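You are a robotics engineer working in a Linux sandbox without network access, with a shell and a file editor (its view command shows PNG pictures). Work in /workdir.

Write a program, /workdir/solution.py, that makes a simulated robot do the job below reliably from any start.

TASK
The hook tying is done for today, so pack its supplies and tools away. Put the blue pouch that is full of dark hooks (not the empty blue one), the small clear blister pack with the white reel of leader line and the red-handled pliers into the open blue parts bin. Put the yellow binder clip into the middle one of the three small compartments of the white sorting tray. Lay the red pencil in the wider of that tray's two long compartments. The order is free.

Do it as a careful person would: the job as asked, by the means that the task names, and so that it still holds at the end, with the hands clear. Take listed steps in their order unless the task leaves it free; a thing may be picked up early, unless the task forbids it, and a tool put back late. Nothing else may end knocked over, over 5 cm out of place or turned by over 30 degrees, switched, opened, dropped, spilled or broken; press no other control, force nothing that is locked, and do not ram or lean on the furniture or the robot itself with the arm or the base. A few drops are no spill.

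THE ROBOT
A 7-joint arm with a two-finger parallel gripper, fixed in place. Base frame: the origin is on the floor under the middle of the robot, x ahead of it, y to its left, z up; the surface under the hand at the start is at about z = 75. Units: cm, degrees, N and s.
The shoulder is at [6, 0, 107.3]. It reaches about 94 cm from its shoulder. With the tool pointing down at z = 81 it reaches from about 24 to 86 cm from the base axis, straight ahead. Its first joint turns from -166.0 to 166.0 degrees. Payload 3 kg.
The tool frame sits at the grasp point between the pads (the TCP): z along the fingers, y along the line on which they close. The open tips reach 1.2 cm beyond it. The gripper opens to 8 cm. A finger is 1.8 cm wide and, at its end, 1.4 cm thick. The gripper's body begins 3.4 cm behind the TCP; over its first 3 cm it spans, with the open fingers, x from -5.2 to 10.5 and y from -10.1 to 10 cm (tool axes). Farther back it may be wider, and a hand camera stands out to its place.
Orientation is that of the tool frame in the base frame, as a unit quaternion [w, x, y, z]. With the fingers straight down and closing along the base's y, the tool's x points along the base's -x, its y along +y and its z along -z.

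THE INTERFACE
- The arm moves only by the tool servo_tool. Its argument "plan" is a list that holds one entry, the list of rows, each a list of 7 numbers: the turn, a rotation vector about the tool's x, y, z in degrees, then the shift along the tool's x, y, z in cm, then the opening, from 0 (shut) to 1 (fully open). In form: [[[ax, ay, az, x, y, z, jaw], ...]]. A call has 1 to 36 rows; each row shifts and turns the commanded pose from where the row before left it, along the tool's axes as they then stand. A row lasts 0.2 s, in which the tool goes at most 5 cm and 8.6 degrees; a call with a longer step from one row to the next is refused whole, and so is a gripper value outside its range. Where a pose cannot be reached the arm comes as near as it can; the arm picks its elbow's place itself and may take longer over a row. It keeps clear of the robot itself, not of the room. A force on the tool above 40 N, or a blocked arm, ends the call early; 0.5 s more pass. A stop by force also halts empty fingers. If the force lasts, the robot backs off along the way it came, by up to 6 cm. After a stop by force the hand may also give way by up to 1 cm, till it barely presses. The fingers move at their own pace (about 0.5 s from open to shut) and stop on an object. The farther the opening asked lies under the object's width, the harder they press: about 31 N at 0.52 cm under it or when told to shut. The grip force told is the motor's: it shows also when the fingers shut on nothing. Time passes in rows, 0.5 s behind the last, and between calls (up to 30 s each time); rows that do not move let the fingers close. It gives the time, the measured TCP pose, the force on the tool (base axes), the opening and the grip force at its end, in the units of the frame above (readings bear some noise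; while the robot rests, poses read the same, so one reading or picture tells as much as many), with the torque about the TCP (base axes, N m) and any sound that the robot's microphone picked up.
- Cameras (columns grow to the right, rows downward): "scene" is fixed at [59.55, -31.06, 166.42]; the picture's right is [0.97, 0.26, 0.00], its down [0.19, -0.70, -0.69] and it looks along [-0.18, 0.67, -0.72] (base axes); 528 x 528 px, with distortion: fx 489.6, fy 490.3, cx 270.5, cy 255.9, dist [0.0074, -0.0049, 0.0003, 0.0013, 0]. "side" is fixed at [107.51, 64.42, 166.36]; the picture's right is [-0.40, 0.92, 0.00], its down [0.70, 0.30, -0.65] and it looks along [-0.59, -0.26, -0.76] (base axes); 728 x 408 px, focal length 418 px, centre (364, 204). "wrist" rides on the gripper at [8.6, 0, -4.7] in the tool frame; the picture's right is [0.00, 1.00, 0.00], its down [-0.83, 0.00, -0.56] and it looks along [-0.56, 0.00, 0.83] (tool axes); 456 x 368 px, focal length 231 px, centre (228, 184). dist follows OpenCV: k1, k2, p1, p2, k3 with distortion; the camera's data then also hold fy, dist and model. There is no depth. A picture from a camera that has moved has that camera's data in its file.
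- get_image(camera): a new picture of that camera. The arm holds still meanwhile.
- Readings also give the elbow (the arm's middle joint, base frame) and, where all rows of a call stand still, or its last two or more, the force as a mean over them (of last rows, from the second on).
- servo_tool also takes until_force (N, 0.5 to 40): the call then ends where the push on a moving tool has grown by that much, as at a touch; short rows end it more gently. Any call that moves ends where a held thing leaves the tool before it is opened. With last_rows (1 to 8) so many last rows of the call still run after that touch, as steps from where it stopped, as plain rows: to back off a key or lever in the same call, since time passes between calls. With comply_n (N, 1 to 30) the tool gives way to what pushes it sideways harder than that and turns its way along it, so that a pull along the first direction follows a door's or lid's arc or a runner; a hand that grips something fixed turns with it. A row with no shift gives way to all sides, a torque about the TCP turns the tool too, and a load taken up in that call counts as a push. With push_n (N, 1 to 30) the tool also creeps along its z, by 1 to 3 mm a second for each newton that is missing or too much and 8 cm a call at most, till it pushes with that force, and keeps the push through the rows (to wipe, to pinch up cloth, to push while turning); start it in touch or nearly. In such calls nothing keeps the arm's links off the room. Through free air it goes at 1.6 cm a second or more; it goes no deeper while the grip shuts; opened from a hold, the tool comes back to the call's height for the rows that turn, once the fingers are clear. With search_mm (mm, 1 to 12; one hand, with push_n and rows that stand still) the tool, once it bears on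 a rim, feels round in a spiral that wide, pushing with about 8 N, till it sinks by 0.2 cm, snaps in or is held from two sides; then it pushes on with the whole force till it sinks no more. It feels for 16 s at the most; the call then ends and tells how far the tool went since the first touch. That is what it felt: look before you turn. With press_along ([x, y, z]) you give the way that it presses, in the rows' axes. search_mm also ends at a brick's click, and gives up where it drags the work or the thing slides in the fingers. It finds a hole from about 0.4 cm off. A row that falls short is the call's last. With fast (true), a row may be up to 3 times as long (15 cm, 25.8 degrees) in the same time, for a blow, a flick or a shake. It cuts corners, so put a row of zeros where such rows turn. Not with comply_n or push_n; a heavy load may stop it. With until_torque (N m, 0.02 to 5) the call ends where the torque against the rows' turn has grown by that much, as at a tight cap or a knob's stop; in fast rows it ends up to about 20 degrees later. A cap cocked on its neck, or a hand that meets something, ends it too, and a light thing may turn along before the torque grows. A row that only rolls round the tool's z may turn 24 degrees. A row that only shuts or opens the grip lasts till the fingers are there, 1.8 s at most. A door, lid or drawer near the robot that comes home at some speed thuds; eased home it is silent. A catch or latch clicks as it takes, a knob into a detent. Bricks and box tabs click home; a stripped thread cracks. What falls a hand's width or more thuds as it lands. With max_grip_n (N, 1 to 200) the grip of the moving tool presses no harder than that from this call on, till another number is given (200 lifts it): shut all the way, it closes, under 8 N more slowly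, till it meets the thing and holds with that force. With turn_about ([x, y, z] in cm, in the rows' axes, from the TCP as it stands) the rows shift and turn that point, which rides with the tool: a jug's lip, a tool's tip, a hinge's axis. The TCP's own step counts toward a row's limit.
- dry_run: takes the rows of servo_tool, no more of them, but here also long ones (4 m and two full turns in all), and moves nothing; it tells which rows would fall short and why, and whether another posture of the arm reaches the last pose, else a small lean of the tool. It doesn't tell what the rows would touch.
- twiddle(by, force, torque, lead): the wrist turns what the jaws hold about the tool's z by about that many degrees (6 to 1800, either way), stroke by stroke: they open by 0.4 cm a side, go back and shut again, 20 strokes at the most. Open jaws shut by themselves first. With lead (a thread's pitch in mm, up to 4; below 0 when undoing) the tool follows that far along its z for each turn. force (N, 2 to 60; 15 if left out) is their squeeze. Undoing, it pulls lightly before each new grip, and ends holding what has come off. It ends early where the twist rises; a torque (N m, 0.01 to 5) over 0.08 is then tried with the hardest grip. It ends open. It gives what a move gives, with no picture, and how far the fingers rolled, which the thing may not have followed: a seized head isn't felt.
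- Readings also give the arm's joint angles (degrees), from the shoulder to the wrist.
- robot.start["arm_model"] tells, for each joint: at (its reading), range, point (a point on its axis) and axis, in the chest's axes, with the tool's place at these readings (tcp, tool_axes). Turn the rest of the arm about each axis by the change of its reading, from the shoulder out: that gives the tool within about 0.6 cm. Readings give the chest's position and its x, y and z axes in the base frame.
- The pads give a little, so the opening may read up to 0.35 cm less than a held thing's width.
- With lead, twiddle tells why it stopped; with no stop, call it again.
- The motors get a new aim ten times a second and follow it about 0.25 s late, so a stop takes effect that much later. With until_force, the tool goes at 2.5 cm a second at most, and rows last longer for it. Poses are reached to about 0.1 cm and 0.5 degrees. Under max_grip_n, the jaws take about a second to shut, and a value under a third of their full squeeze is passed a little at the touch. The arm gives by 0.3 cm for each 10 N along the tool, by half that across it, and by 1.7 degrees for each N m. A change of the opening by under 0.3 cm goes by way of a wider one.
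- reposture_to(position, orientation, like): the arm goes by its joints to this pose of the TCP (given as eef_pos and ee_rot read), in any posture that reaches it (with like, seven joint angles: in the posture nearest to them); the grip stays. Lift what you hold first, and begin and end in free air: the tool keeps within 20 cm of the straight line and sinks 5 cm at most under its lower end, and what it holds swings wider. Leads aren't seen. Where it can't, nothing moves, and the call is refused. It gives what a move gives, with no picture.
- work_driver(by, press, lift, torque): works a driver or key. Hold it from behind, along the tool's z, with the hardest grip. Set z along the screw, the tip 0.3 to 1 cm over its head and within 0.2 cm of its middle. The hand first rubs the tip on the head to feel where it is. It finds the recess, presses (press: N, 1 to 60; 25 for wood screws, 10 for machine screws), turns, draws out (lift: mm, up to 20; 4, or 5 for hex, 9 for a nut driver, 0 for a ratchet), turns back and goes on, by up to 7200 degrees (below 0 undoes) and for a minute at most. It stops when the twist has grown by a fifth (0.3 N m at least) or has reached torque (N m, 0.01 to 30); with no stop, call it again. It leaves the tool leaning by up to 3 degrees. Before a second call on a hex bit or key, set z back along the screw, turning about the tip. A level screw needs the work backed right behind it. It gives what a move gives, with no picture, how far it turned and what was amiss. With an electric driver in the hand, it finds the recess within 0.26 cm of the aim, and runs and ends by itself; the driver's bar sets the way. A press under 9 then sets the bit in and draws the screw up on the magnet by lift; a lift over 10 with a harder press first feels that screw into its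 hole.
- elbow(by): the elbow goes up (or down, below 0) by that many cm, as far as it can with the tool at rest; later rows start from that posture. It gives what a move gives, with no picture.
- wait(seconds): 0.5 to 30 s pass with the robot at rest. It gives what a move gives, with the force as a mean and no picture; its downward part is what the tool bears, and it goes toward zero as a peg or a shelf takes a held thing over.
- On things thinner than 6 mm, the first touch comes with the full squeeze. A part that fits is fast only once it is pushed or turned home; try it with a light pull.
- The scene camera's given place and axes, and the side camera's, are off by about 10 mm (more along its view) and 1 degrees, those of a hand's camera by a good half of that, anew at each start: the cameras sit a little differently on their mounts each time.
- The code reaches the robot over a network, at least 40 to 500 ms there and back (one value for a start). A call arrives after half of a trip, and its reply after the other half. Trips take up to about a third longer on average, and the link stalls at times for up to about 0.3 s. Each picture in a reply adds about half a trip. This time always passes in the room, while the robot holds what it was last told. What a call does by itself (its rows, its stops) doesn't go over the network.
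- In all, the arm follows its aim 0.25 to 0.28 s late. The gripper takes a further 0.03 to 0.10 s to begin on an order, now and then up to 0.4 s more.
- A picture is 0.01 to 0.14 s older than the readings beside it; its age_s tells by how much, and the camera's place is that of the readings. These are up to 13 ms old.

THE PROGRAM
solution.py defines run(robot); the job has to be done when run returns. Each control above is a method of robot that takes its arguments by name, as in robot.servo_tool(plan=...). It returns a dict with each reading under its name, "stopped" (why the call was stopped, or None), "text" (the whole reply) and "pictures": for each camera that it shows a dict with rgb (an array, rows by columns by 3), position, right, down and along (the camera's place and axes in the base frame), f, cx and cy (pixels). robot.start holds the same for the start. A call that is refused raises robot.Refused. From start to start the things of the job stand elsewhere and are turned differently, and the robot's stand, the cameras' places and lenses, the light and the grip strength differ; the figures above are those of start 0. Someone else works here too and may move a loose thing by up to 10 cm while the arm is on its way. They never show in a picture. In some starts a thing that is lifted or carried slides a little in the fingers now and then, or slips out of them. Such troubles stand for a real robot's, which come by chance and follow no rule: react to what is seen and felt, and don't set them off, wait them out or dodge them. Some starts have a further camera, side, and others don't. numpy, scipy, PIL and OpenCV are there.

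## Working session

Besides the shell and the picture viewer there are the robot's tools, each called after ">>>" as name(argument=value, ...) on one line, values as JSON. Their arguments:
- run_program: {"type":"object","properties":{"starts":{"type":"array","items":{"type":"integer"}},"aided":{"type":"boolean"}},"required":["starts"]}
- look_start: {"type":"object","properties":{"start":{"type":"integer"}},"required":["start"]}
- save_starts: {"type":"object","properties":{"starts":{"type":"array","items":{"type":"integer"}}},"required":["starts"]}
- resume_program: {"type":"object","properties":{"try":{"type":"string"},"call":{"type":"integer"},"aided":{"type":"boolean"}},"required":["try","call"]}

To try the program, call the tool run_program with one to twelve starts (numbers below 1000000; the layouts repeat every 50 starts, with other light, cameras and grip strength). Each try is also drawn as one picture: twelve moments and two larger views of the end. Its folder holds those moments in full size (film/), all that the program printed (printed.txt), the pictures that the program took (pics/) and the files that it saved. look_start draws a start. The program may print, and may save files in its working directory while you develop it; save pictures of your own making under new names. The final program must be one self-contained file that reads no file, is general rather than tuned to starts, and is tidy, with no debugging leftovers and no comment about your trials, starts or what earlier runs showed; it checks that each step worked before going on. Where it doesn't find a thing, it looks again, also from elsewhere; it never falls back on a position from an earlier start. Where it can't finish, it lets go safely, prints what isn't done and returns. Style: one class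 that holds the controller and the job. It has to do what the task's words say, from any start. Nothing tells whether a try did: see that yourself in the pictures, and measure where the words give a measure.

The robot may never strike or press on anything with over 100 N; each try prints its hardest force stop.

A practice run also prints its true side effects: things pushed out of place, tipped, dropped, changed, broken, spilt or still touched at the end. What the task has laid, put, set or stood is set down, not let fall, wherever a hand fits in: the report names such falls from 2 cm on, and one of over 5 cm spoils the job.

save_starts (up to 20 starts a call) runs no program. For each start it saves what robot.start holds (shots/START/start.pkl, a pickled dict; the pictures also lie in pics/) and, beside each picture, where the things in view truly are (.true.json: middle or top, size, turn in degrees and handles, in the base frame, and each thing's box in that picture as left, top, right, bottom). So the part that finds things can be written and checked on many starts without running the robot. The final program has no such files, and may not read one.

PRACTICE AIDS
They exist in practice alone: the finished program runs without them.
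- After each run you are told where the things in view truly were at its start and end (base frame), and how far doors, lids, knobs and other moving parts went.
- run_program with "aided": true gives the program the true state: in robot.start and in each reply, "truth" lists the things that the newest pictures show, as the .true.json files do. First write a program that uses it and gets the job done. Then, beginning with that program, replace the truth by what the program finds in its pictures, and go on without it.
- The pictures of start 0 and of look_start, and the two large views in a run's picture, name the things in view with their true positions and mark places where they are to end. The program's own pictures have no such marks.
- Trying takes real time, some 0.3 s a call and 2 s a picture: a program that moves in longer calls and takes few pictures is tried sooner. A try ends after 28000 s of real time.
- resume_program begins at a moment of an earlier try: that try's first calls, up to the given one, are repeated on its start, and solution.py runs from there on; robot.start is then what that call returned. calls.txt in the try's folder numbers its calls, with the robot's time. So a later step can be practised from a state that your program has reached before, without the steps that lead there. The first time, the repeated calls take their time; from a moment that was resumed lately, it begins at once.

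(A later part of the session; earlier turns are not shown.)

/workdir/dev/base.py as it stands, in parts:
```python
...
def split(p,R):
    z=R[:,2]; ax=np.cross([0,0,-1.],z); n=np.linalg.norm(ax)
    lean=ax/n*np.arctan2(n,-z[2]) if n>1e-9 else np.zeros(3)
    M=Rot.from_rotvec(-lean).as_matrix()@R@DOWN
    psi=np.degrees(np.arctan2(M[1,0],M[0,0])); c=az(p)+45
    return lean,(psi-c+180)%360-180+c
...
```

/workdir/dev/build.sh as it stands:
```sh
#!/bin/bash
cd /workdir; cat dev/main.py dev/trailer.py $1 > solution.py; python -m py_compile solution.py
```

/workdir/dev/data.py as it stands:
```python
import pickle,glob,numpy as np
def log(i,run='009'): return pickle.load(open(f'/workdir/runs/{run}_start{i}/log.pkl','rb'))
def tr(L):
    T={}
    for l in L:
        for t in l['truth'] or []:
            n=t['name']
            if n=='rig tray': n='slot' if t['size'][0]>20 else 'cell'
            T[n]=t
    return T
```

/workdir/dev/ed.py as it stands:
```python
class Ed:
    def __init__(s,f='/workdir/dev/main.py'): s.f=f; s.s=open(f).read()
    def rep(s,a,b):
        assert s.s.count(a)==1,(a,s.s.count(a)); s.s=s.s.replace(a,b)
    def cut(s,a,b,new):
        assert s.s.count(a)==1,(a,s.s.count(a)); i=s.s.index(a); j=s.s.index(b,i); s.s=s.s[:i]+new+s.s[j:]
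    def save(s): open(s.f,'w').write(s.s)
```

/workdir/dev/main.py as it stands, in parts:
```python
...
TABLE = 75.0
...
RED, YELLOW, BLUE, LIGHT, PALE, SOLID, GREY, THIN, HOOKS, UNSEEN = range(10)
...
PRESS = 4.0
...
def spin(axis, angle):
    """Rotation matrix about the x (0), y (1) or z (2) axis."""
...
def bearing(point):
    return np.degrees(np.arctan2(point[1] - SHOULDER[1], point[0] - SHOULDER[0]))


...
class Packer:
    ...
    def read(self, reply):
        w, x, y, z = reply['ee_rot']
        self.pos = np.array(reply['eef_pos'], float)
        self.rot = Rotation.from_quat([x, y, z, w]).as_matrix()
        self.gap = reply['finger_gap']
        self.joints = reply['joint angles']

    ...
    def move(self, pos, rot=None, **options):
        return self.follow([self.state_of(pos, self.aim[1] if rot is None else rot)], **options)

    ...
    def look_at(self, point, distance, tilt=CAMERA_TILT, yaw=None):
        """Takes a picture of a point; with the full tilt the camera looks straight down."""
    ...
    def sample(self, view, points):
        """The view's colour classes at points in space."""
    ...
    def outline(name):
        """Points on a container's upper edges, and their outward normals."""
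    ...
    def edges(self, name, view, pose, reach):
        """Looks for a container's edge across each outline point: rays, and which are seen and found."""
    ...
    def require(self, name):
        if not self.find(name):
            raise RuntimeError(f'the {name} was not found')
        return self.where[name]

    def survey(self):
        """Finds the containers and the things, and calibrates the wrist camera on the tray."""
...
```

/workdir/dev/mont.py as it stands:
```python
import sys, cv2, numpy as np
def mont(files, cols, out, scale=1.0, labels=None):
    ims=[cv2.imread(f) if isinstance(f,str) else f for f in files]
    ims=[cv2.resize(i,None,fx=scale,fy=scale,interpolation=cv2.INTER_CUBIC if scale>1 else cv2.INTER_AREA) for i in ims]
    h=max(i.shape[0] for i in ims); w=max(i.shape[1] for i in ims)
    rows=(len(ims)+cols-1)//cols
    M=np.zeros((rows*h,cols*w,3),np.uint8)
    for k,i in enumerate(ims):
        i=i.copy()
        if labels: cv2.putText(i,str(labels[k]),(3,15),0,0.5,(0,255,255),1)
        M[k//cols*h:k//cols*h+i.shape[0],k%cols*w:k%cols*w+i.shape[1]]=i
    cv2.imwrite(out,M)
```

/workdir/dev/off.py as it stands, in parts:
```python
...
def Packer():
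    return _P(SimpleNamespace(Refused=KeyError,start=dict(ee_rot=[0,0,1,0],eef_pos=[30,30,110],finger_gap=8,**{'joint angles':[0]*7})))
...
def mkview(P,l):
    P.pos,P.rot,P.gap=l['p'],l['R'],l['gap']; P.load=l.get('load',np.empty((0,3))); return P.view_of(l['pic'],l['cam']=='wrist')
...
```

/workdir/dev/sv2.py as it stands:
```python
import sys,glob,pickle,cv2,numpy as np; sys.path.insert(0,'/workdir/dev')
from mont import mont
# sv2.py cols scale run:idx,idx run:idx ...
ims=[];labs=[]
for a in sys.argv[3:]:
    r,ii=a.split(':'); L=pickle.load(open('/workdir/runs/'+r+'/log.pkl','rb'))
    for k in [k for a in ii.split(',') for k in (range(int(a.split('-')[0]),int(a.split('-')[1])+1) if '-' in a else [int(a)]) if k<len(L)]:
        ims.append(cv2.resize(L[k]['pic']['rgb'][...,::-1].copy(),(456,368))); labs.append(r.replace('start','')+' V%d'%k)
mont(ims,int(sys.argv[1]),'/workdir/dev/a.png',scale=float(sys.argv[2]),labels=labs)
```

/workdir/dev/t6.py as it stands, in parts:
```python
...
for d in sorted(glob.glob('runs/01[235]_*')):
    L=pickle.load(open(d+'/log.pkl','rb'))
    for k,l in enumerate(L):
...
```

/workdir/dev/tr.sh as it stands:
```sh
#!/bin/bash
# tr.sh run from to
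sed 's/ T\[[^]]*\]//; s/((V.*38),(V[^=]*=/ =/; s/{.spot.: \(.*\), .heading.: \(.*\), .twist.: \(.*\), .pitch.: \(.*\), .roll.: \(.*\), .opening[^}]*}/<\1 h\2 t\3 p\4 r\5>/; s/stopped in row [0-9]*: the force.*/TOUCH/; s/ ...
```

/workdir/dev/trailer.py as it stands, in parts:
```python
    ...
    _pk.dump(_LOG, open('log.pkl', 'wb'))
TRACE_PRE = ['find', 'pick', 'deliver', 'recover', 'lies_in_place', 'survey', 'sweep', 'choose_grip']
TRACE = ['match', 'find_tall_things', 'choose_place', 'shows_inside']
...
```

```bash
cd /workdir/dev; cat > t9.py <<'E'
from off import *
import glob,re
rows=[]
for d in sorted(glob.glob('../runs/01[35]_*')+glob.glob('../runs/016_*')):
    L=pickle.load(open(d+'/log.pkl','rb')); P=Packer()
    for k,l in enumerate(L):
        if l['cam']!='wrist' or not len(l['load']) or 'where' not in l: continue
        W=l['where']
        for c in ('bin','tray'):
            if c in W and np.hypot(*(l['p']-W[c][:3])[:2])<10 and l['p'][2]>83:
                P.mount=l['mount']; P.covered=None
                if c=='bin' and l['gap']<3 and k>0:
                    v0=mkview(P,L[k-1]); P.covered=v0.maps[...,BLUE]>0.3
                v=mkview(P,l); _,seen,found=P.edges(c,v,W[c],0.5); n=P.outline(c)[1]
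                s=' '.join('%d/%d'%(found[n[:,a]!=0].sum(),seen[n[:,a]!=0].sum()) for a in (0,1))
                rows.append((c,'g%.0f'%l['gap'],s))
import itertools
for key,g in itertools.groupby(sorted(rows),key=lambda r:r[:2]): print(key,' | '.join(r[2] for r in g))
E
python t9.py
```

```text
('bin', 'g0') 4/4 11/17
('bin', 'g1') 0/0 14/14 | 4/4 12/12 | 4/4 15/15 | 5/5 17/17 | 5/5 19/19 | 5/5 22/22 | 5/5 23/24 | 6/6 16/16 | 6/6 21/22 | 7/7 15/15 | 7/7 15/15
('bin', 'g2') 7/7 21/22
('bin', 'g5') 1/1 0/0 | 11/11 19/19 | 12/12 0/0 | 21/21 0/0 | 24/24 0/0 | 26/26 19/19 | 28/28 0/0 | 35/35 0/0 | 37/37 0/0 | 38/38 0/0 | 38/38 0/0 | 38/38 0/0 | 39/39 0/0 | 41/41 0/0 | 42/42 0/0
('bin', 'g6') 0/0 15/15 | 0/0 17/17 | 0/0 21/22 | 0/0 26/28 | 1/1 16/16 | 1/1 16/16 | 1/1 16/17 | 1/1 17/17 | 1/1 19/19 | 2/2 15/15 | 2/2 18/20 | 2/2 19/19 | 2/2 19/20 | 3/3 17/18 | 3/3 18/19 | 3/3 19/20 | 32/32 0/0
('tray', 'g1') 0/0 52/52 | 13/13 27/27 | 19/19 40/40 | 19/19 42/42 | 19/19 44/44 | 5/5 31/31 | 5/5 34/34 | 6/6 25/25 | 6/6 30/30 | 6/6 32/32 | 6/6 33/33 | 6/6 34/34 | 7/7 28/28 | 7/7 29/29 | 7/7 29/29 | 7/7 35/35
('tray', 'g2') 0/0 32/32 | 0/0 39/39 | 0/0 40/40 | 0/0 43/43 | 14/14 13/13 | 2/2 17/17 | 2/2 41/41 | 20/20 10/10 | 28/28 2/2 | 28/28 3/3 | 29/29 3/3 | 30/30 0/0 | 31/31 0/0 | 37/37 0/0
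```

```bash
cd /workdir; grep -B7 "passed its limit" runs/019_start2/trace.txt | cut -c1-150 | head -9;  grep -B7 "fell short" runs/019_start9/trace.txt | cut -c1-250
```

```text
choose_drag(pack) = ([25.33 42.87 76.38],R,[-4.5  0.   0. ])
> drag_free(pack)
  choose_drag(pack) = ([25.33 42.87 76.38],R,[-4.5  0.   0. ])
  #84 t184 p[25.35, 42.77, 85.12] g0.00 F[-0.1, -0.1, 0.2] T[0.03, 0.01, -0.03] q[58, 10, 6, 143, -2, 26, 67]  
  #85 t185 p[25.29, 42.98, 79.59] g0.00 F[0.3, 0.5, 0.7] T[-0.02, -0.01, -0.03] q[62, 19, 2, 141, -2, 18, 67]  
  #86 t188 p[25.34, 42.98, 78.14] g0.00 F[0.2, -0.7, 0.5] T[0.0, 0.01, -0.02] q[62, 22, 2, 141, -2, 16, 67] stopped in row 8: the force on the tool ch
  #87 t190 p[25.33, 42.94, 78.14] g0.00 F[-0.7, -0.5, 2.5] T[0.0, -0.02, -0.02] q[62, 22, 2, 141, -2, 16, 67]  
  #88 t192 p[21.86, 42.92, 78.13] g0.00 F[-4.8, -8.6, 23.3] T[-0.12, 0.08, -0.08] q[66, 21, 2, 143, -3, 15, 71] stopped in row 4: the force on the too
! drag_free RuntimeError('stopped in row 4: the force on the tool passed its limit at 40 N (the readings are from after the stop); the commanded pose 
  choose_drag(pencil) = ([64.53 39.97 76.38],R,[ 4.23 -1.54  0.  ])
  #212 t410 p[64.67, 40.12, 85.13] g0.00 F[0.0, 0.4, 0.2] T[0.0, -0.02, -0.01] q[35, 43, -1, 87, 1, 49, -86]  
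  #213 t412 p[64.59, 40.22, 79.6] g0.00 F[0.4, 0.7, -0.4] T[0.0, -0.03, 0.02] q[35, 49, 0, 86, 0, 44, -86]  
  #214 t415 p[64.63, 40.23, 76.97] g0.00 F[0.6, 0.3, 0.5] T[0.01, 0.04, 0.01] q[35, 52, -1, 84, 2, 42, -86] stopped in row 12: the force on the tool changed by as much  
  #215 t417 p[64.63, 40.24, 76.97] g0.00 F[-1.3, -0.7, 3.6] T[0.0, 0.03, -0.05] q[35, 52, -1, 84, 2, 42, -86]  
  #216 t419 p[67.43, 39.08, 76.78] g0.00 F[0.5, -0.2, 0.0] T[0.0, -0.02, 0.0] q[33, 55, -1, 78, 1, 45, -88] stopped in row 3: the force on the tool changed by as much a 
  #217 t420 p[67.49, 39.28, 78.68] g0.00 F[0.0, -0.5, 0.4] T[0.0, -0.02, 0.04] q[33, 53, -1, 79, 1, 47, -88]  
! drag_free RuntimeError('the arm fell short')
```

```bash
cd /workdir; cat > dev/e11.py <<'E'
from ed import Ed
e=Ed()
e.cut("            turn_error = Rotation","        return False\n\n    def move",'''            touched = 'as much as was asked' in (reply['stopped'] or '')
            if touched:
                self.aim = (np.array([*self.aim[0][:2], self.pos[2]]), self.aim[1])
            turn_error = Rotation.from_matrix(self.rot.T @ self.aim[1]).magnitude()
            error = max(np.linalg.norm(self.pos - self.aim[0]), 20 * turn_error)
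            if error > 0.45:
                self.aim = (self.pos, self.rot)
            if touched:
                return True
            if reply['stopped'] or error > 1.5:
                raise RuntimeError(reply['stopped'] or 'the arm fell short')
''')
e.rep("self.move(self.aim[0] + shift, until_force=4 * PRESS)","self.move(self.aim[0] + shift, speed=1.5, until_force=3 * PRESS)")
e.rep("f'the {name} has moved'","f'the {name} did not stay in place'")
e.rep("f'the {container} has moved'","f'the {container} did not stay in place'")
e.rep("f'the {name} was not found'","f'could not find the {name}'")
e.rep("f'the {name} is not held properly'","f'no proper hold on the {name}'")
e.rep("f'the {name} does not go in'","f'something keeps the {name} from going in'")
e.save()
E
cd dev; python e11.py; cd ..; sed -i "s/^TRACE_PRE = \['find',/TRACE_PRE = ['drag_free', 'find',/" dev/trailer.py; dev/build.sh
```

```text
(no output)
```

>>> run_program(starts=[15,16,17,18,19,20,21,22,23,24], aided=true)

```text
start 15: the program ran to its end; ended at 257 s after 125 calls; force stops 0; side effects: none; picture: runs/020_start15/film.png
truly, at the start (base frame, cm): hook pouch middle [57.5, 53.2, 76.0]; blue bin top [61.3, 10.5, 75.4], turned -109.0 degrees; leader line pack middle [27.1, 39.8, 76.0], turned 49.0 degrees; binder clip middle [36.9, 23.5, 75.4], turned -157.0 degrees; rig tray top [16.0, 57.5, 75.4], turned 140.0 degrees; pliers middle [43.0, 30.3, 75.8], turned 147.0 degrees; pencil middle [83.2, 25.8, 75.4], turned -12.0 degrees; rig tray top [12.2, 52.9, 75.4], turned 140.0 degrees; clip jaw middle [37.8, 23.9, 75.9], turned to -0.0 degrees (shut 0.0, open 24.0); parts bin middle [61.3, 10.5, 81.2], turned -109.0 degrees
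truly, at the end (base frame, cm): hook pouch middle [58.9, 11.2, 80.2]; leader line pack middle [58.9, 11.6, 77.8], turned -20.0 degrees; binder clip middle [15.8, 57.8, 75.8], turned 136.0 degrees; rig tray top [16.0, 57.5, 75.4], turned 140.0 degrees; pliers middle [60.5, 10.1, 76.2], turned -19.0 degrees; pencil middle [11.5, 53.2, 75.8], turned -39.0 degrees; rig tray top [12.2, 52.9, 75.4], turned 140.0 degrees; sorting tray middle [13.5, 54.6, 76.7], turned 140.0 degrees; clip jaw middle [16.6, 57.1, 76.3], turned to -0.0 degrees (shut 0.0, open 24.0)
truly, parts that move: clip jaw turns from 0 (shut) to 24 (open) degrees: -0 at the start, -0 to -0 on the way, -0 at the end
Everything is put away.

start 16: the program ran to its end; ended at 360 s after 146 calls; force stops 0; side effects: none; picture: runs/020_start16/film.png
truly, at the start (base frame, cm): hook pouch middle [54.0, 49.7, 76.0]; blue bin top [66.6, 9.1, 75.4], turned 135.0 degrees; leader line pack middle [35.8, 42.2, 76.0], turned -152.0 degrees; binder clip middle [32.6, 20.8, 75.4], turned 56.0 degrees; rig tray top [8.8, 51.1, 75.4], turned -97.0 degrees; pliers middle [46.6, 26.4, 75.8], turned 45.0 degrees; pencil middle [68.9, 40.2, 75.4], turned -68.0 degrees; rig tray top [14.7, 50.4, 75.4], turned -97.0 degrees; parts bin middle [66.6, 9.1, 81.2], turned 135.0 degrees
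truly, at the end (base frame, cm): hook pouch middle [73.8, 12.5, 78.7]; blue bin top [66.6, 9.1, 75.4], turned 135.0 degrees; leader line pack middle [69.6, 9.9, 77.9], turned -140.0 degrees; binder clip middle [9.0, 51.2, 75.8], turned 173.0 degrees; rig tray top [8.8, 51.1, 75.4], turned -97.0 degrees; pliers middle [67.8, 9.2, 76.2], turned 45.0 degrees; pencil middle [14.8, 50.7, 75.8], turned 83.0 degrees; rig tray top [14.7, 50.4, 75.4], turned -97.0 degrees; sorting tray middle [12.6, 50.6, 76.7], turned -97.0 degrees; clip jaw middle [10.0, 51.1, 76.3], turned to -0.0 degrees (shut 0.0, open 24.0); magnifying glass middle [33.2, 68.6, 75.9], turned 35.0 degrees
truly, parts that move: clip jaw turns from 0 (shut) to 24 (open) degrees: -0 at the start, -0 to -0 on the way, -0 at the end
Trouble: the pliers did not stay in place
Everything is put away.

start 17: the program ran to its end; ended at 312 s after 131 calls; force stops 0; side effects: none; picture: runs/020_start17/film.png
truly, at the start (base frame, cm): hook pouch middle [54.0, 63.8, 76.0]; blue bin top [54.7, 35.1, 75.4], turned 153.0 degrees; leader line pack middle [25.6, 61.4, 76.0], turned 12.0 degrees; rig tray top [2.8, 75.9, 75.4], turned -153.0 degrees; pliers middle [39.0, 42.8, 75.8], turned -123.0 degrees; pencil middle [71.6, 48.6, 75.4], turned 159.0 degrees; rig tray top [5.5, 70.7, 75.4], turned -153.0 degrees; clip jaw middle [12.2, 55.7, 75.9], turned to -0.0 degrees (shut 0.0, open 24.0); parts bin middle [54.7, 35.1, 81.2], turned 153.0 degrees
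truly, at the end (base frame, cm): hook pouch middle [56.1, 38.1, 79.9]; leader line pack middle [57.4, 36.8, 77.9], turned 58.0 degrees; binder clip middle [2.8, 75.9, 75.8], turned 117.0 degrees; rig tray top [2.8, 75.9, 75.4], turned -153.0 degrees; pliers middle [55.9, 35.4, 76.2], turned 63.0 degrees; pencil middle [6.2, 70.9, 75.8], turned -153.0 degrees; rig tray top [5.5, 70.7, 75.4], turned -153.0 degrees; sorting tray middle [4.5, 72.5, 76.7], turned -153.0 degrees; clip jaw middle [3.3, 75.0, 76.3], turned to -0.0 degrees (shut 0.0, open 24.0)
truly, parts that move: clip jaw turns from 0 (shut) to 24 (open) degrees: -0 at the start, -0 to -0 on the way, -0 at the end
Trouble: the pliers did not stay in place
Everything is put away.

start 18: the program ran to its end; ended at 421 s after 184 calls; force stops 0; side effects: none; picture: runs/020_start18/film.png
truly, at the start (base frame, cm): hook pouch middle [57.5, 60.3, 76.0]; blue bin top [67.0, 3.7, 75.4], turned 55.0 degrees; leader line pack middle [34.5, 32.7, 76.0], turned 155.0 degrees; binder clip middle [36.9, 64.1, 75.4], turned -13.0 degrees; rig tray top [13.5, 64.1, 75.4], turned 29.0 degrees; pliers middle [38.6, 43.9, 75.8], turned 143.0 degrees; pencil middle [64.3, 47.9, 75.6], turned -165.0 degrees; rig tray top [10.6, 69.2, 75.4], turned 29.0 degrees; parts bin middle [67.0, 3.7, 81.2], turned 55.0 degrees
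truly, at the end (base frame, cm): hook pouch middle [57.5, 60.3, 76.0]; blue bin top [67.0, 3.7, 75.4], turned 55.0 degrees; leader line pack middle [69.2, 2.3, 77.9], turned 146.0 degrees; rig tray top [13.5, 64.1, 75.4], turned 29.0 degrees; pliers middle [67.2, 3.2, 76.2], turned -35.0 degrees; pencil middle [10.1, 68.9, 75.8], turned 29.0 degrees; rig tray top [10.6, 69.2, 75.4], turned 29.0 degrees; parts bin middle [67.0, 3.7, 81.2], turned 55.0 degrees
truly, parts that move: clip jaw turns from 0 (shut) to 24 (open) degrees: -0 at the start, -0 to -0 on the way, -0 at the end
Trouble: there is no room to get at the pouch
Trouble: there is no room to get at the pouch
Trouble: there is no room to get at the pouch
Trouble: there is no room to get at the pouch
Trouble: there is no room to get at the pouch
Trouble: there is no room to get at the pouch
Trouble: there is no room to get at the pouch
Trouble: there is no room to get at the pouch
Trouble: there is no room to get at the pouch
Trouble: there is no room to get at the pouch
Trouble: there is no room to get at the pouch
Trouble: there is no room to get at the pouch
Not put away: pouch

start 19: the program ran to its end; ended at 261 s after 132 calls; force stops 0; side effects: none; picture: runs/020_start19/film.png
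truly, at the start (base frame, cm): hook pouch middle [57.5, 53.2, 76.0]; blue bin top [77.6, 16.9, 75.4], turned -134.0 degrees; leader line pack middle [35.4, 27.3, 76.0], turned 13.0 degrees; binder clip middle [40.4, 40.4, 75.4], turned -180.0 degrees; rig tray top [13.3, 56.6, 75.4], turned -56.0 degrees; pliers middle [48.8, 25.1, 75.8], turned -137.0 degrees; pencil middle [62.4, 36.8, 75.4], turned -160.0 degrees; rig tray top [18.2, 59.9, 75.4], turned -56.0 degrees
truly, at the end (base frame, cm): hook pouch middle [75.5, 19.5, 80.8]; blue bin top [77.6, 16.9, 75.4], turned -133.0 degrees; leader line pack middle [75.3, 18.7, 77.8], turned -43.0 degrees; binder clip middle [13.6, 56.6, 75.8], turned 123.0 degrees; rig tray top [13.3, 56.6, 75.4], turned -56.0 degrees; pliers middle [77.6, 17.7, 76.2], turned 137.0 degrees; pencil middle [18.3, 59.6, 75.8], turned 124.0 degrees; rig tray top [18.2, 59.9, 75.4], turned -56.0 degrees; clip jaw middle [14.1, 55.8, 76.3], turned to -0.0 degrees (shut 0.0, open 24.0); sorting tray middle [16.5, 58.7, 76.7], turned -56.0 degrees
truly, parts that move: clip jaw turns from 0 (shut) to 24 (open) degrees: -0 at the start, -0 to -0 on the way, -0 at the end
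Trouble: the pack did not stay in place
Everything is put away.

start 20: the program ran to its end; ended at 346 s after 144 calls; force stops 1, the hardest at 40 N; side effects: none; picture: runs/020_start20/film.png
truly, at the start (base frame, cm): hook pouch middle [54.0, 63.8, 76.0]; leader line pack middle [27.9, 57.9, 76.0], turned -46.0 degrees; binder clip middle [23.9, 40.6, 75.4], turned 0.0 degrees; rig tray top [3.8, 78.8, 75.4], turned 132.0 degrees; pliers middle [42.5, 37.8, 75.8], turned -127.0 degrees; pencil middle [82.6, 37.4, 75.4], turned 127.0 degrees; rig tray top [-0.6, 74.8, 75.4], turned 132.0 degrees; clip jaw middle [22.9, 40.6, 75.9], turned to -0.0 degrees (shut 0.0, open 24.0)
truly, at the end (base frame, cm): hook pouch middle [72.0, 11.9, 79.9]; leader line pack middle [71.2, 11.0, 77.8], turned 155.0 degrees; binder clip middle [4.0, 78.5, 75.8], turned -137.0 degrees; rig tray top [3.9, 78.7, 75.4], turned 132.0 degrees; pliers middle [73.1, 10.7, 76.2], turned -25.0 degrees; pencil middle [-0.4, 74.7, 75.8], turned 131.0 degrees; rig tray top [-0.6, 74.8, 75.4], turned 132.0 degrees; sorting tray middle [1.0, 76.2, 76.7], turned 132.0 degrees
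truly, parts that move: clip jaw turns from 0 (shut) to 24 (open) degrees: -0 at the start, -0 to -0 on the way, -0 at the end
Trouble: no proper hold on the pencil
Everything is put away.

start 21: the program ran to its end; ended at 310 s after 142 calls; force stops 0; side effects: pencil was let fall 2 cm into its place; picture: runs/020_start21/film.png
truly, at the start (base frame, cm): hook pouch middle [54.0, 56.7, 76.0]; blue bin top [75.7, 25.6, 75.4], turned -134.0 degrees; leader line pack middle [28.4, 55.7, 76.0], turned 110.0 degrees; binder clip middle [22.5, 67.0, 75.4], turned 101.0 degrees; rig tray top [-0.1, 61.3, 75.4], turned -61.0 degrees; pliers middle [40.8, 34.3, 75.8], turned 175.0 degrees; pencil middle [67.2, 45.4, 75.4], turned 73.0 degrees; rig tray top [5.0, 64.2, 75.4], turned -61.0 degrees; foam board middle [51.1, 57.8, 75.3], turned -54.0 degrees
truly, at the end (base frame, cm): hook pouch middle [72.9, 26.5, 80.9]; blue bin top [75.7, 25.6, 75.4], turned -134.0 degrees; leader line pack middle [72.6, 26.1, 77.8], turned -42.0 degrees; binder clip middle [-0.3, 61.0, 75.8], turned -148.0 degrees; rig tray top [-0.1, 61.3, 75.4], turned -61.0 degrees; pliers middle [75.9, 26.5, 76.2], turned 136.0 degrees; pencil middle [5.4, 63.3, 75.8], turned 120.0 degrees; rig tray top [5.0, 64.2, 75.4], turned -61.0 degrees; clip jaw middle [0.6, 61.6, 76.3], turned to -0.0 degrees (shut 0.0, open 24.0); sorting tray middle [3.2, 63.1, 76.7], turned -61.0 degrees
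truly, parts that move: clip jaw turns from 0 (shut) to 24 (open) degrees: -0 at the start, -0 to -0 on the way, -0 at the end
Trouble: stopped in row 15: the held thing left the tool; the commanded pose is now the measured one
Everything is put away.

start 22: the program ran to its end; ended at 294 s after 132 calls; force stops 0; side effects: none; picture: runs/020_start22/film.png
truly, at the start (base frame, cm): hook pouch middle [54.0, 56.7, 76.0]; leader line pack middle [29.1, 45.3, 76.0], turned 23.0 degrees; binder clip middle [39.9, 42.7, 75.4], turned -30.0 degrees; rig tray top [8.0, 58.9, 75.4], turned -96.0 degrees; pliers middle [47.1, 24.1, 75.8], turned 62.0 degrees; pencil middle [68.3, 46.1, 75.5], turned 13.0 degrees; rig tray top [13.9, 58.3, 75.4], turned -96.0 degrees
truly, at the end (base frame, cm): hook pouch middle [71.8, 11.3, 80.1]; leader line pack middle [70.2, 11.2, 77.8], turned -60.0 degrees; binder clip middle [8.2, 58.8, 75.8], turned 175.0 degrees; rig tray top [8.0, 58.9, 75.4], turned -96.0 degrees; pliers middle [70.7, 14.4, 76.2], turned 119.0 degrees; pencil middle [13.9, 58.9, 75.8], turned -96.0 degrees; rig tray top [13.9, 58.3, 75.4], turned -96.0 degrees; sorting tray middle [11.8, 58.5, 76.7], turned -96.0 degrees; clip jaw middle [9.2, 58.7, 76.3], turned to -0.0 degrees (shut 0.0, open 24.0)
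truly, parts that move: clip jaw turns from 0 (shut) to 24 (open) degrees: -0 at the start, -0 to -0 on the way, -0 at the end
Trouble: the pliers did not stay in place
Everything is put away.

start 23: the program ran to its end; ended at 265 s after 123 calls; force stops 0; side effects: none; picture: runs/020_start23/film.png
truly, at the start (base frame, cm): hook pouch middle [78.3, 6.9, 76.0]; blue bin top [56.5, -33.6, 75.4], turned -35.0 degrees; leader line pack middle [42.2, 25.6, 76.0], turned 106.0 degrees; binder clip middle [42.7, -4.8, 75.4], turned -23.0 degrees; rig tray top [46.1, 47.8, 75.4], turned -107.0 degrees; pliers middle [54.7, -2.4, 75.8], turned -92.0 degrees; pencil middle [85.2, -14.4, 75.4], turned -86.0 degrees; rig tray top [51.7, 46.1, 75.4], turned -107.0 degrees; parts bin middle [56.5, -33.6, 81.2], turned -35.0 degrees; clip jaw middle [41.7, -4.4, 75.9], turned to -0.0 degrees (shut 0.0, open 24.0)
truly, at the end (base frame, cm): hook pouch middle [56.5, -35.4, 80.4]; blue bin top [56.5, -33.6, 75.4], turned -35.0 degrees; leader line pack middle [55.3, -35.8, 77.8], turned -125.0 degrees; binder clip middle [46.4, 47.6, 75.8], turned 164.0 degrees; rig tray top [46.1, 47.8, 75.4], turned -107.0 degrees; pliers middle [56.9, -34.4, 76.2], turned 54.0 degrees; pencil middle [52.1, 46.6, 75.8], turned -107.0 degrees; rig tray top [51.7, 46.1, 75.4], turned -107.0 degrees; clip jaw middle [47.4, 47.3, 76.3], turned to -0.0 degrees (shut 0.0, open 24.0); sorting tray middle [49.7, 46.7, 76.7], turned -107.0 degrees
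truly, parts that move: clip jaw turns from 0 (shut) to 24 (open) degrees: -0 at the start, -0 to -0 on the way, -0 at the end
Everything is put away.

start 24: the program ran to its end; ended at 312 s after 123 calls; force stops 0; side effects: none; picture: runs/020_start24/film.png
truly, at the start (base frame, cm): hook pouch middle [57.5, 60.3, 76.0]; blue bin top [78.7, 15.6, 75.4], turned -56.0 degrees; leader line pack middle [39.2, 53.6, 76.0], turned -158.0 degrees; binder clip middle [32.3, 40.8, 75.4], turned 157.0 degrees; rig tray top [11.0, 64.7, 75.4], turned -127.0 degrees; pliers middle [48.0, 41.5, 75.8], turned 7.0 degrees; pencil middle [85.6, 33.2, 75.4], turned 131.0 degrees; rig tray top [15.7, 61.1, 75.4], turned -127.0 degrees
truly, at the end (base frame, cm): hook pouch middle [76.1, 15.2, 79.7]; leader line pack middle [77.4, 13.2, 77.8], turned -146.0 degrees; binder clip middle [10.8, 64.8, 75.8], turned 143.0 degrees; rig tray top [11.0, 64.7, 75.4], turned -127.0 degrees; pliers middle [78.8, 14.7, 76.2], turned 34.0 degrees; pencil middle [15.1, 60.7, 75.8], turned 51.0 degrees; rig tray top [15.7, 61.1, 75.4], turned -127.0 degrees; sorting tray middle [14.0, 62.4, 76.7], turned -127.0 degrees; clip jaw middle [11.6, 64.1, 76.3], turned to -0.0 degrees (shut 0.0, open 24.0)
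truly, parts that move: clip jaw turns from 0 (shut) to 24 (open) degrees: -0 at the start, -0 to -0 on the way, -0 at the end
Everything is put away.
```

```bash
cd /workdir; grep "find_tall\|match(pouch" runs/020_start18/trace.txt | sed 's/find_tall_things(.*) =/tall/' | head -3 | cut -c1-400; python dev/sv2.py 3 1.0 020_start18:0-3,8-12;  W=140 dev/tr.sh 020_start20 | grep -B12 -A22 "no proper" | sed 's/ q\[[^]]*\]//' | grep -v "choose_place\|choose_grip\|^find"
```

```text
    match(pouch,V9,[56.91 56.96 75.    0.  ],14) = (0.77,[58.02 59.37 75.    5.62])
  tall (([61.6  70.94 75.   23.2 ],(-4.34,4.34,-3.68,3.68,12.60)),([54.12 55.42 75.   71.57],(-3.11,3.11,-3.27,3.27,12.60)))
  match(pouch,V24,[58.02 59.37 75.    5.62],14) = (0.86,[58.13 59.44 75.    1.67])
> pick(pencil,<(-4.0, 0) h0 t45 p35 r0>)
 #112 t279 p[84.09, 35.4, 85.5] g4.38 F[-0.5, -0.5, -0.5] 
 #114 t282 p[84.28, 35.04, 79.91] g4.38 F[0.3, 0.6, 0.4] 
 #116 t284 p[84.25, 34.99, 77.53] g4.38 F[0.1, 0.9, 0.7] 
 #117 t286 p[84.4, 34.97, 76.54] g4.38 F[0.7, -1.3, -0.1] 
 #118 t288 p[84.4, 34.98, 76.54] g4.38 F[0.0, -0.4, 0.8] 
 #119 t289 p[84.42, 34.94, 77.05] g1.56 F[-1.9, -1.7, 3.7] TOUCH
 #120 t291 p[84.32, 35.03, 77.22] g0.01 F[-0.4, 0.3, 3.2] 
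 #121 t292 p[84.31, 35.02, 77.22] g0.01 F[-1.3, 0.9, 3.7] 
! pick RuntimeError('no proper hold on the pencil')
> recover(pencil)
 #122 t294 p[84.32, 35.01, 77.22] g1.22 F[-1.9, 0.3, 3.2] 
 #123 t296 p[84.34, 34.95, 83.03] g1.22 F[0.6, 0.0, 1.2] 
> find(tray)
 #124 t302 p[-3.69, 75.34, 95.42] g8.00 F[0.3, 0.3, -0.4] 
 match(tray,V39,[ 1.01 76.08 75.17 131.78],14) = (1.00,[ 0.99 76.11 75.17 131.67])
> find(pencil)
 #126 t308 p[77.99, 39.93, 92.11] g8.00 F[-0.2, 0.2, 0.7] 
 match(pencil,V40,[ 82.25 38.07 75.3 127.33],14) = (0.94,[ 80.7 35.21 75. 162.76])
> pick(pencil,<(6.0, 0) h0 t0 p0 r0>)
 #128 t312 p[75.11, 36.88, 85.26] g2.62 F[0.3, 0.5, 0.2] 
 #130 t315 p[74.96, 37.05, 79.63] g2.62 F[-0.2, 0.3, 0.0] 
 #132 t317 p[75.02, 37.0, 77.32] g2.62 F[-0.2, -0.8, 0.4] 
 #133 t320 p[74.97, 36.93, 76.37] g2.62 F[-0.6, 0.9, 0.3] 
 #134 t321 p[74.93, 36.96, 76.25] g2.62 F[0.0, 0.8, 0.5] 
 #135 t322 p[74.93, 36.96, 76.25] g0.58 F[-0.1, -0.2, -0.2] 
 #136 t324 p[74.99, 36.99, 78.25] g0.58 F[0.1, 0.0, 0.9] 
```

View /workdir/dev/a.png

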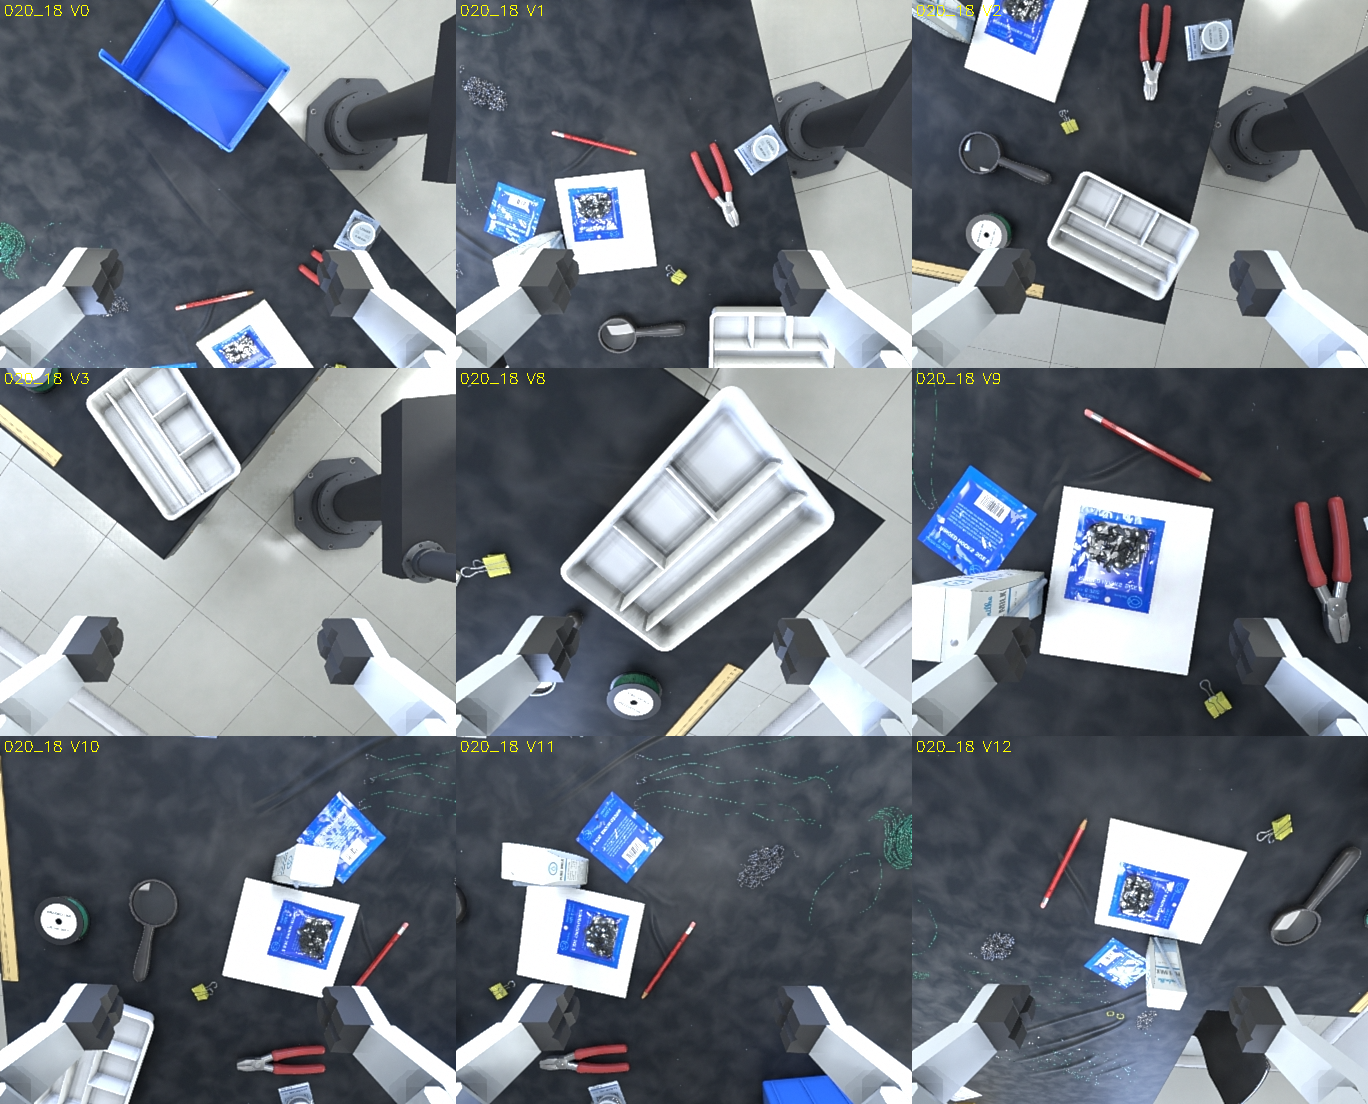

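```bash
cd /workdir; cat > dev/e12.py <<'E'
from ed import Ed
e=Ed()
e.rep('''        pouch = self.require('pouch')
        outward = spin(2, bearing(pouch))
        views = [self.close_view] + [view for view, _, _ in self.overview if view.on_wrist]
        for offset, tilt, turn in (((4, 15, 0), 25, 180), ((4, -15, 0), 25, 180), ((4, 0, 0), 0, 0)):
            views.append(self.look_at(pouch[:3] + outward @ offset, 42, tilt, bearing(pouch) + turn))
''','''        pouch = self.require('pouch')
        outward = spin(2, bearing(pouch))
        views = [self.close_view] + [view for view, _, _ in self.overview if view.on_wrist]
        for offset, tilt, turn in (((4, 15, 0), 25, 180), ((4, -15, 0), 25, 180), ((2, 0, 4), -8, 80),
                                   ((4, 0, 0), 0, 0), ((2, 0, 4), -8, -80)):
            views.append(self.look_at(pouch[:3] + outward @ offset, 42, tilt, bearing(pouch) + turn))
''')
e.save()
E
cd dev; python e12.py; cat > x5.py <<'E'
def MAIN(P):
    P.survey()
    t = {}
    for l in _LOG:
        for a in l['truth'] or []: t[a['name']] = a
    print([(np.round(p[:2] - t['milk carton']['centre'][:2], 1).tolist(), round(2 * b[1], 1), round(2 * b[3], 1)) for p, b in P.tall])
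E
cd ..; dev/build.sh dev/x5.py; W=140 dev/tr.sh 020_start21 | grep -B3 -A3 "deliver(pencil\|left the tool" | sed 's/ q\[[^]]*\]//' | grep -v "choose_grip\|^find" | head -30;  grep -h "pick(pencil" runs/020*/trace.txt | cut -c16-100
```

```text
 #113 t256 p[69.08, 51.38, 76.4] g2.59 F[-0.3, 0.6, 0.0] 
 #114 t257 p[69.09, 51.38, 76.41] g0.65 F[-0.1, -0.2, 0.6] 
 #115 t259 p[69.12, 51.32, 78.42] g0.65 F[0.1, -0.5, 0.2] 
> deliver(pencil,<(6.0, 0) h0 t0 p-10 r0>)
 choose_place(pencil,<(6.0, 0) h0 t0 p-10 r0>) = ([ 2.29 69.05 79.93],R)
 #116 t263 p[39.23, 59.35, 84.64] g0.01 F[-4.2, 2.0, 0.8] stopped in row 15: the held thing left the tool; th
! deliver RuntimeError('stopped in row 15: the held thing left the tool; the commanded pose is now the measured one')
> recover(pencil)
 #117 t264 p[39.64, 59.15, 84.62] g0.01 F[-0.6, 0.0, -0.2] 
 #118 t266 p[39.64, 59.15, 84.62] g1.20 F[0.0, -0.3, 0.1] 
--
 #132 t290 p[49.56, 44.98, 76.93] g2.55 F[0.5, 0.2, -0.7] 
 #133 t292 p[49.56, 44.98, 76.91] g0.61 F[-0.3, -0.5, 0.4] 
 #134 t294 p[49.51, 44.96, 78.91] g0.61 F[-0.4, 0.0, -0.7] 
> deliver(pencil,<(-6.0, 0) h0 t0 p0 r0>)
 choose_place(pencil,<(-6.0, 0) h0 t0 p0 r0>) = ([ 7.93 59.19 79.88],R)
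 #135 t298 p[7.61, 59.15, 84.59] g0.61 F[-0.1, 0.3, 0.5] 
 #137 t302 p[7.77, 59.16, 80.03] g0.61 F[0.0, 0.0, 0.0] 
'spot': (6.0, 0), 'heading': 0, 'twist': 0, 'pitch': 0, 'roll': 0, 'opening': 2.6})
'spot': (-6.0, 0), 'heading': 180, 'twist': 0, 'pitch': 0, 'roll': 0, 'opening': 2.6}
'spot': (-4.0, 0), 'heading': 0, 'twist': 15, 'pitch': 20, 'roll': 0, 'opening': 3.2}
'spot': (6.0, 0), 'heading': 0, 'twist': 0, 'pitch': -10, 'roll': 0, 'opening': 2.6})
'spot': (-6.0, 0), 'heading': 180, 'twist': 0, 'pitch': 0, 'roll': 0, 'opening': 2.6}
'spot': (-4.0, 0), 'heading': 0, 'twist': 45, 'pitch': 35, 'roll': 0, 'opening': 4.4}
'spot': (6.0, 0), 'heading': 0, 'twist': 0, 'pitch': 0, 'roll': 0, 'opening': 2.6})
'spot': (6.0, 0), 'heading': 0, 'twist': 0, 'pitch': -10, 'roll': 0, 'opening': 2.6})
'spot': (-6.0, 0), 'heading': 0, 'twist': 0, 'pitch': 0, 'roll': 0, 'opening': 2.6})
'spot': (-6.0, 0), 'heading': 180, 'twist': 0, 'pitch': 0, 'roll': 0, 'opening': 2.6}
'spot': (6.0, 0), 'heading': 0, 'twist': 0, 'pitch': 10, 'roll': 0, 'opening': 2.6})
'spot': (6.0, 0), 'heading': 0, 'twist': 30, 'pitch': 28, 'roll': 0, 'opening': 3.8})
```

>>> run_program(starts=[18,68,17,12,16], aided=true)

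```text
start 18: the program ran to its end; ended at 81 s after 34 calls; force stops 0; side effects: none; picture: runs/021_start18/film.png
truly, at the start (base frame, cm): hook pouch middle [57.5, 60.3, 76.0]; blue bin top [67.0, 3.7, 75.4], turned 55.0 degrees; leader line pack middle [34.5, 32.7, 76.0], turned 155.0 degrees; binder clip middle [36.9, 64.1, 75.4], turned -13.0 degrees; rig tray top [13.5, 64.1, 75.4], turned 29.0 degrees; pliers middle [38.6, 43.9, 75.8], turned 143.0 degrees; pencil middle [64.3, 47.9, 75.6], turned -165.0 degrees; rig tray top [10.6, 69.2, 75.4], turned 29.0 degrees; parts bin middle [67.0, 3.7, 81.2], turned 55.0 degrees
truly, at the end (base frame, cm): hook pouch middle [57.5, 60.3, 76.0]; blue bin top [67.0, 3.7, 75.4], turned 55.0 degrees; leader line pack middle [34.5, 32.7, 76.0], turned 155.0 degrees; binder clip middle [36.9, 64.1, 75.4], turned -13.0 degrees; rig tray top [13.5, 64.1, 75.4], turned 29.0 degrees; pliers middle [38.6, 43.9, 75.8], turned 143.0 degrees; pencil middle [64.3, 47.9, 75.6], turned -165.0 degrees; rig tray top [10.6, 69.2, 75.4], turned 29.0 degrees; parts bin middle [67.0, 3.7, 81.2], turned 55.0 degrees
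truly, parts that move: clip jaw turns from 0 (shut) to 24 (open) degrees: -0 at the start, -0 to -0 on the way, -0 at the end
[([0.0, -0.3], 6.8, 8.1)]

start 68: the program ran to its end; ended at 71 s after 32 calls; force stops 0; side effects: none; picture: runs/021_start68/film.png
truly, at the start (base frame, cm): hook pouch middle [57.5, 60.3, 76.0]; blue bin top [67.0, 3.7, 75.4], turned 55.0 degrees; leader line pack middle [34.5, 32.7, 76.0], turned 155.0 degrees; binder clip middle [36.9, 64.1, 75.4], turned -13.0 degrees; rig tray top [13.5, 64.1, 75.4], turned 29.0 degrees; pliers middle [38.6, 43.9, 75.8], turned 143.0 degrees; pencil middle [64.3, 47.9, 75.6], turned -165.0 degrees; rig tray top [10.6, 69.2, 75.4], turned 29.0 degrees; clip jaw middle [35.9, 64.3, 75.9], turned to -0.0 degrees (shut 0.0, open 24.0); foam board middle [54.7, 61.4, 75.3], turned -54.0 degrees
truly, at the end (base frame, cm): hook pouch middle [57.5, 60.3, 76.0]; blue bin top [67.0, 3.7, 75.4], turned 55.0 degrees; leader line pack middle [34.5, 32.7, 76.0], turned 155.0 degrees; binder clip middle [36.9, 64.1, 75.4], turned -13.0 degrees; rig tray top [13.5, 64.1, 75.4], turned 29.0 degrees; pliers middle [38.6, 43.9, 75.8], turned 143.0 degrees; pencil middle [64.3, 47.9, 75.6], turned -165.0 degrees; rig tray top [10.6, 69.2, 75.4], turned 29.0 degrees; parts bin middle [67.0, 3.7, 81.2], turned 55.0 degrees
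truly, parts that move: clip jaw turns from 0 (shut) to 24 (open) degrees: -0 at the start, -0 to -0 on the way, -0 at the end
[([0.2, -0.0], 7.5, 7.0)]

start 17: the program ran to its end; ended at 82 s after 33 calls; force stops 0; side effects: none; picture: runs/021_start17/film.png
truly, at the start (base frame, cm): hook pouch middle [54.0, 63.8, 76.0]; blue bin top [54.7, 35.1, 75.4], turned 153.0 degrees; leader line pack middle [25.6, 61.4, 76.0], turned 12.0 degrees; rig tray top [2.8, 75.9, 75.4], turned -153.0 degrees; pliers middle [39.0, 42.8, 75.8], turned -123.0 degrees; pencil middle [71.6, 48.6, 75.4], turned 159.0 degrees; rig tray top [5.5, 70.7, 75.4], turned -153.0 degrees; clip jaw middle [12.2, 55.7, 75.9], turned to -0.0 degrees (shut 0.0, open 24.0); parts bin middle [54.7, 35.1, 81.2], turned 153.0 degrees
truly, at the end (base frame, cm): hook pouch middle [54.0, 63.8, 76.0]; blue bin top [54.7, 35.1, 75.4], turned 153.0 degrees; leader line pack middle [25.6, 61.4, 76.0], turned 12.0 degrees; rig tray top [2.8, 75.9, 75.4], turned -153.0 degrees; pliers middle [39.0, 42.8, 75.8], turned -123.0 degrees; pencil middle [71.6, 48.6, 75.4], turned 159.0 degrees; rig tray top [5.5, 70.7, 75.4], turned -153.0 degrees; parts bin middle [54.7, 35.1, 81.2], turned 153.0 degrees; foam board middle [51.1, 64.9, 75.3], turned -54.0 degrees
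truly, parts that move: clip jaw turns from 0 (shut) to 24 (open) degrees: -0 at the start, -0 to -0 on the way, -0 at the end
[([0.2, -0.0], 7.5, 7.0)]

start 12: the program ran to its end; ended at 83 s after 33 calls; force stops 0; side effects: none; picture: runs/021_start12/film.png
truly, at the start (base frame, cm): hook pouch middle [56.8, -54.0, 76.0]; leader line pack middle [47.5, -34.6, 76.0], turned -42.0 degrees; binder clip middle [43.4, -26.1, 75.4], turned -11.0 degrees; rig tray top [64.5, -10.0, 75.4], turned 51.0 degrees; pliers middle [28.5, -45.2, 75.8], turned -49.0 degrees; pencil middle [54.8, -70.6, 75.4], turned 132.0 degrees; rig tray top [59.9, -6.3, 75.4], turned 51.0 degrees; clip jaw middle [42.4, -25.9, 75.9], turned to -0.0 degrees (shut 0.0, open 24.0)
truly, at the end (base frame, cm): hook pouch middle [56.8, -54.0, 76.0]; blue bin top [13.0, -71.3, 75.4], turned 38.0 degrees; leader line pack middle [47.5, -34.6, 76.0], turned -42.0 degrees; binder clip middle [43.4, -26.1, 75.4], turned -11.0 degrees; rig tray top [64.5, -10.0, 75.4], turned 51.0 degrees; pliers middle [28.5, -45.2, 75.8], turned -49.0 degrees; pencil middle [54.8, -70.6, 75.4], turned 132.0 degrees; rig tray top [59.9, -6.3, 75.4], turned 51.0 degrees; parts bin middle [13.0, -71.3, 81.2], turned 38.0 degrees; single fishing line middle [34.0, -93.9, 75.0]
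truly, parts that move: clip jaw turns from 0 (shut) to 24 (open) degrees: -0 at the start, -0 to -0 on the way, -0 at the end
[([-0.2, 0.3], 6.7, 6.7)]

start 16: the program ran to its end; ended at 90 s after 35 calls; force stops 0; side effects: none; picture: runs/021_start16/film.png
truly, at the start (base frame, cm): hook pouch middle [54.0, 49.7, 76.0]; blue bin top [66.6, 9.1, 75.4], turned 135.0 degrees; leader line pack middle [35.8, 42.2, 76.0], turned -152.0 degrees; binder clip middle [32.6, 20.8, 75.4], turned 56.0 degrees; rig tray top [8.8, 51.1, 75.4], turned -97.0 degrees; pliers middle [46.6, 26.4, 75.8], turned 45.0 degrees; pencil middle [68.9, 40.2, 75.4], turned -68.0 degrees; rig tray top [14.7, 50.4, 75.4], turned -97.0 degrees; parts bin middle [66.6, 9.1, 81.2], turned 135.0 degrees
truly, at the end (base frame, cm): hook pouch middle [54.0, 49.7, 76.0]; blue bin top [66.6, 9.1, 75.4], turned 135.0 degrees; leader line pack middle [35.8, 42.2, 76.0], turned -152.0 degrees; binder clip middle [32.6, 20.8, 75.4], turned 56.0 degrees; rig tray top [8.8, 51.1, 75.4], turned -97.0 degrees; pliers middle [46.6, 26.4, 75.8], turned 45.0 degrees; pencil middle [68.9, 40.2, 75.4], turned -68.0 degrees; rig tray top [14.7, 50.4, 75.4], turned -97.0 degrees; parts bin middle [66.6, 9.1, 81.2], turned 135.0 degrees; single fishing line middle [93.9, 26.9, 75.0]
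truly, parts that move: clip jaw turns from 0 (shut) to 24 (open) degrees: -0 at the start, -0 to -0 on the way, -0 at the end
[([-0.1, 0.1], 6.7, 6.7)]
```

```bash
cd /workdir/dev; cat > t10.py <<'E'
from off import *
import glob
ims=[]
for d in sorted(g for p in sys.argv[1:] for g in glob.glob('../runs/'+p)):
    L=pickle.load(open(d+'/log.pkl','rb')); P=Packer(); tr=open(d+'/trace.txt').read()
    line=[l for l in tr.split('\n') if 'find_tall_things' in l][0]
    import re
    ids=[int(x) for x in re.findall(r'V(\d+)',line)]
    views=[]
    for k in ids:
        P.mount=L[k]['mount']; views.append(mkview(P,L[k]))
    P.mount=L[ids[-1]]['mount']; centre=L[ids[-1]]['where']['pouch']
    step=.5; u,v=np.meshgrid(*[np.arange(-24,24.1,step)]*2); misses=0*u; votes=0*u
    for view,z in itertools.product(views,(3.,6.,9.,11.)):
        maps=P.sample(view,np.dstack([u+centre[0],v+centre[1],np.full(u.shape,TABLE+z)])); seen=maps[...,UNSEEN]<.01
        light=cv2.morphologyEx(maps[...,LIGHT],cv2.MORPH_CLOSE,np.ones((3,3),np.uint8)); misses+=seen&(light<.3); votes+=seen
    r=misses/np.maximum(votes,1); im=np.zeros((*r.shape,3),np.uint8)
    for t,c in ((.2,(90,40,0)),(.14,(0,110,0)),(.09,(0,0,220)),(.04,(0,200,255)),(0,(255,255,255))): im[r<=t]=c
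    im=cv2.resize(im,None,fx=2.5,fy=2.5,interpolation=cv2.INTER_NEAREST); cv2.putText(im,d.split('/')[-1],(3,12),0,.4,(255,255,255)); ims.append(im)
while len(ims)%5: ims.append(0*ims[0])
cv2.imwrite('a.png',np.vstack([np.hstack(ims[i:i+5]) for i in range(0,len(ims),5)]))
E
python t10.py "021*"
```

```text
(no output)
```

View /workdir/dev/a.png

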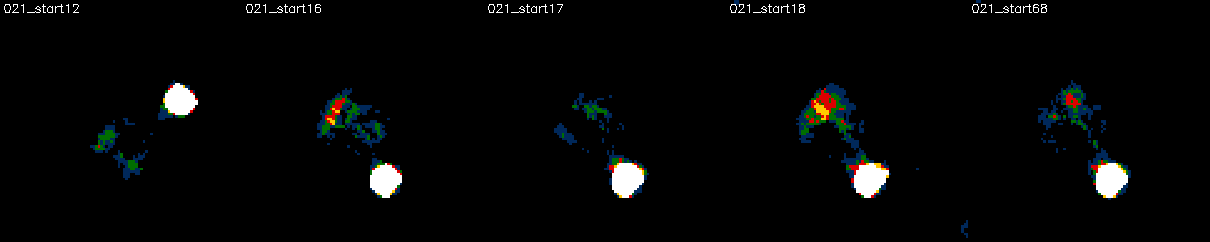

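```bash
cd /workdir; python dev/sv2.py 3 1.0 021_start18:12-14 021_start16:12-14
```

```text
(no output)
```

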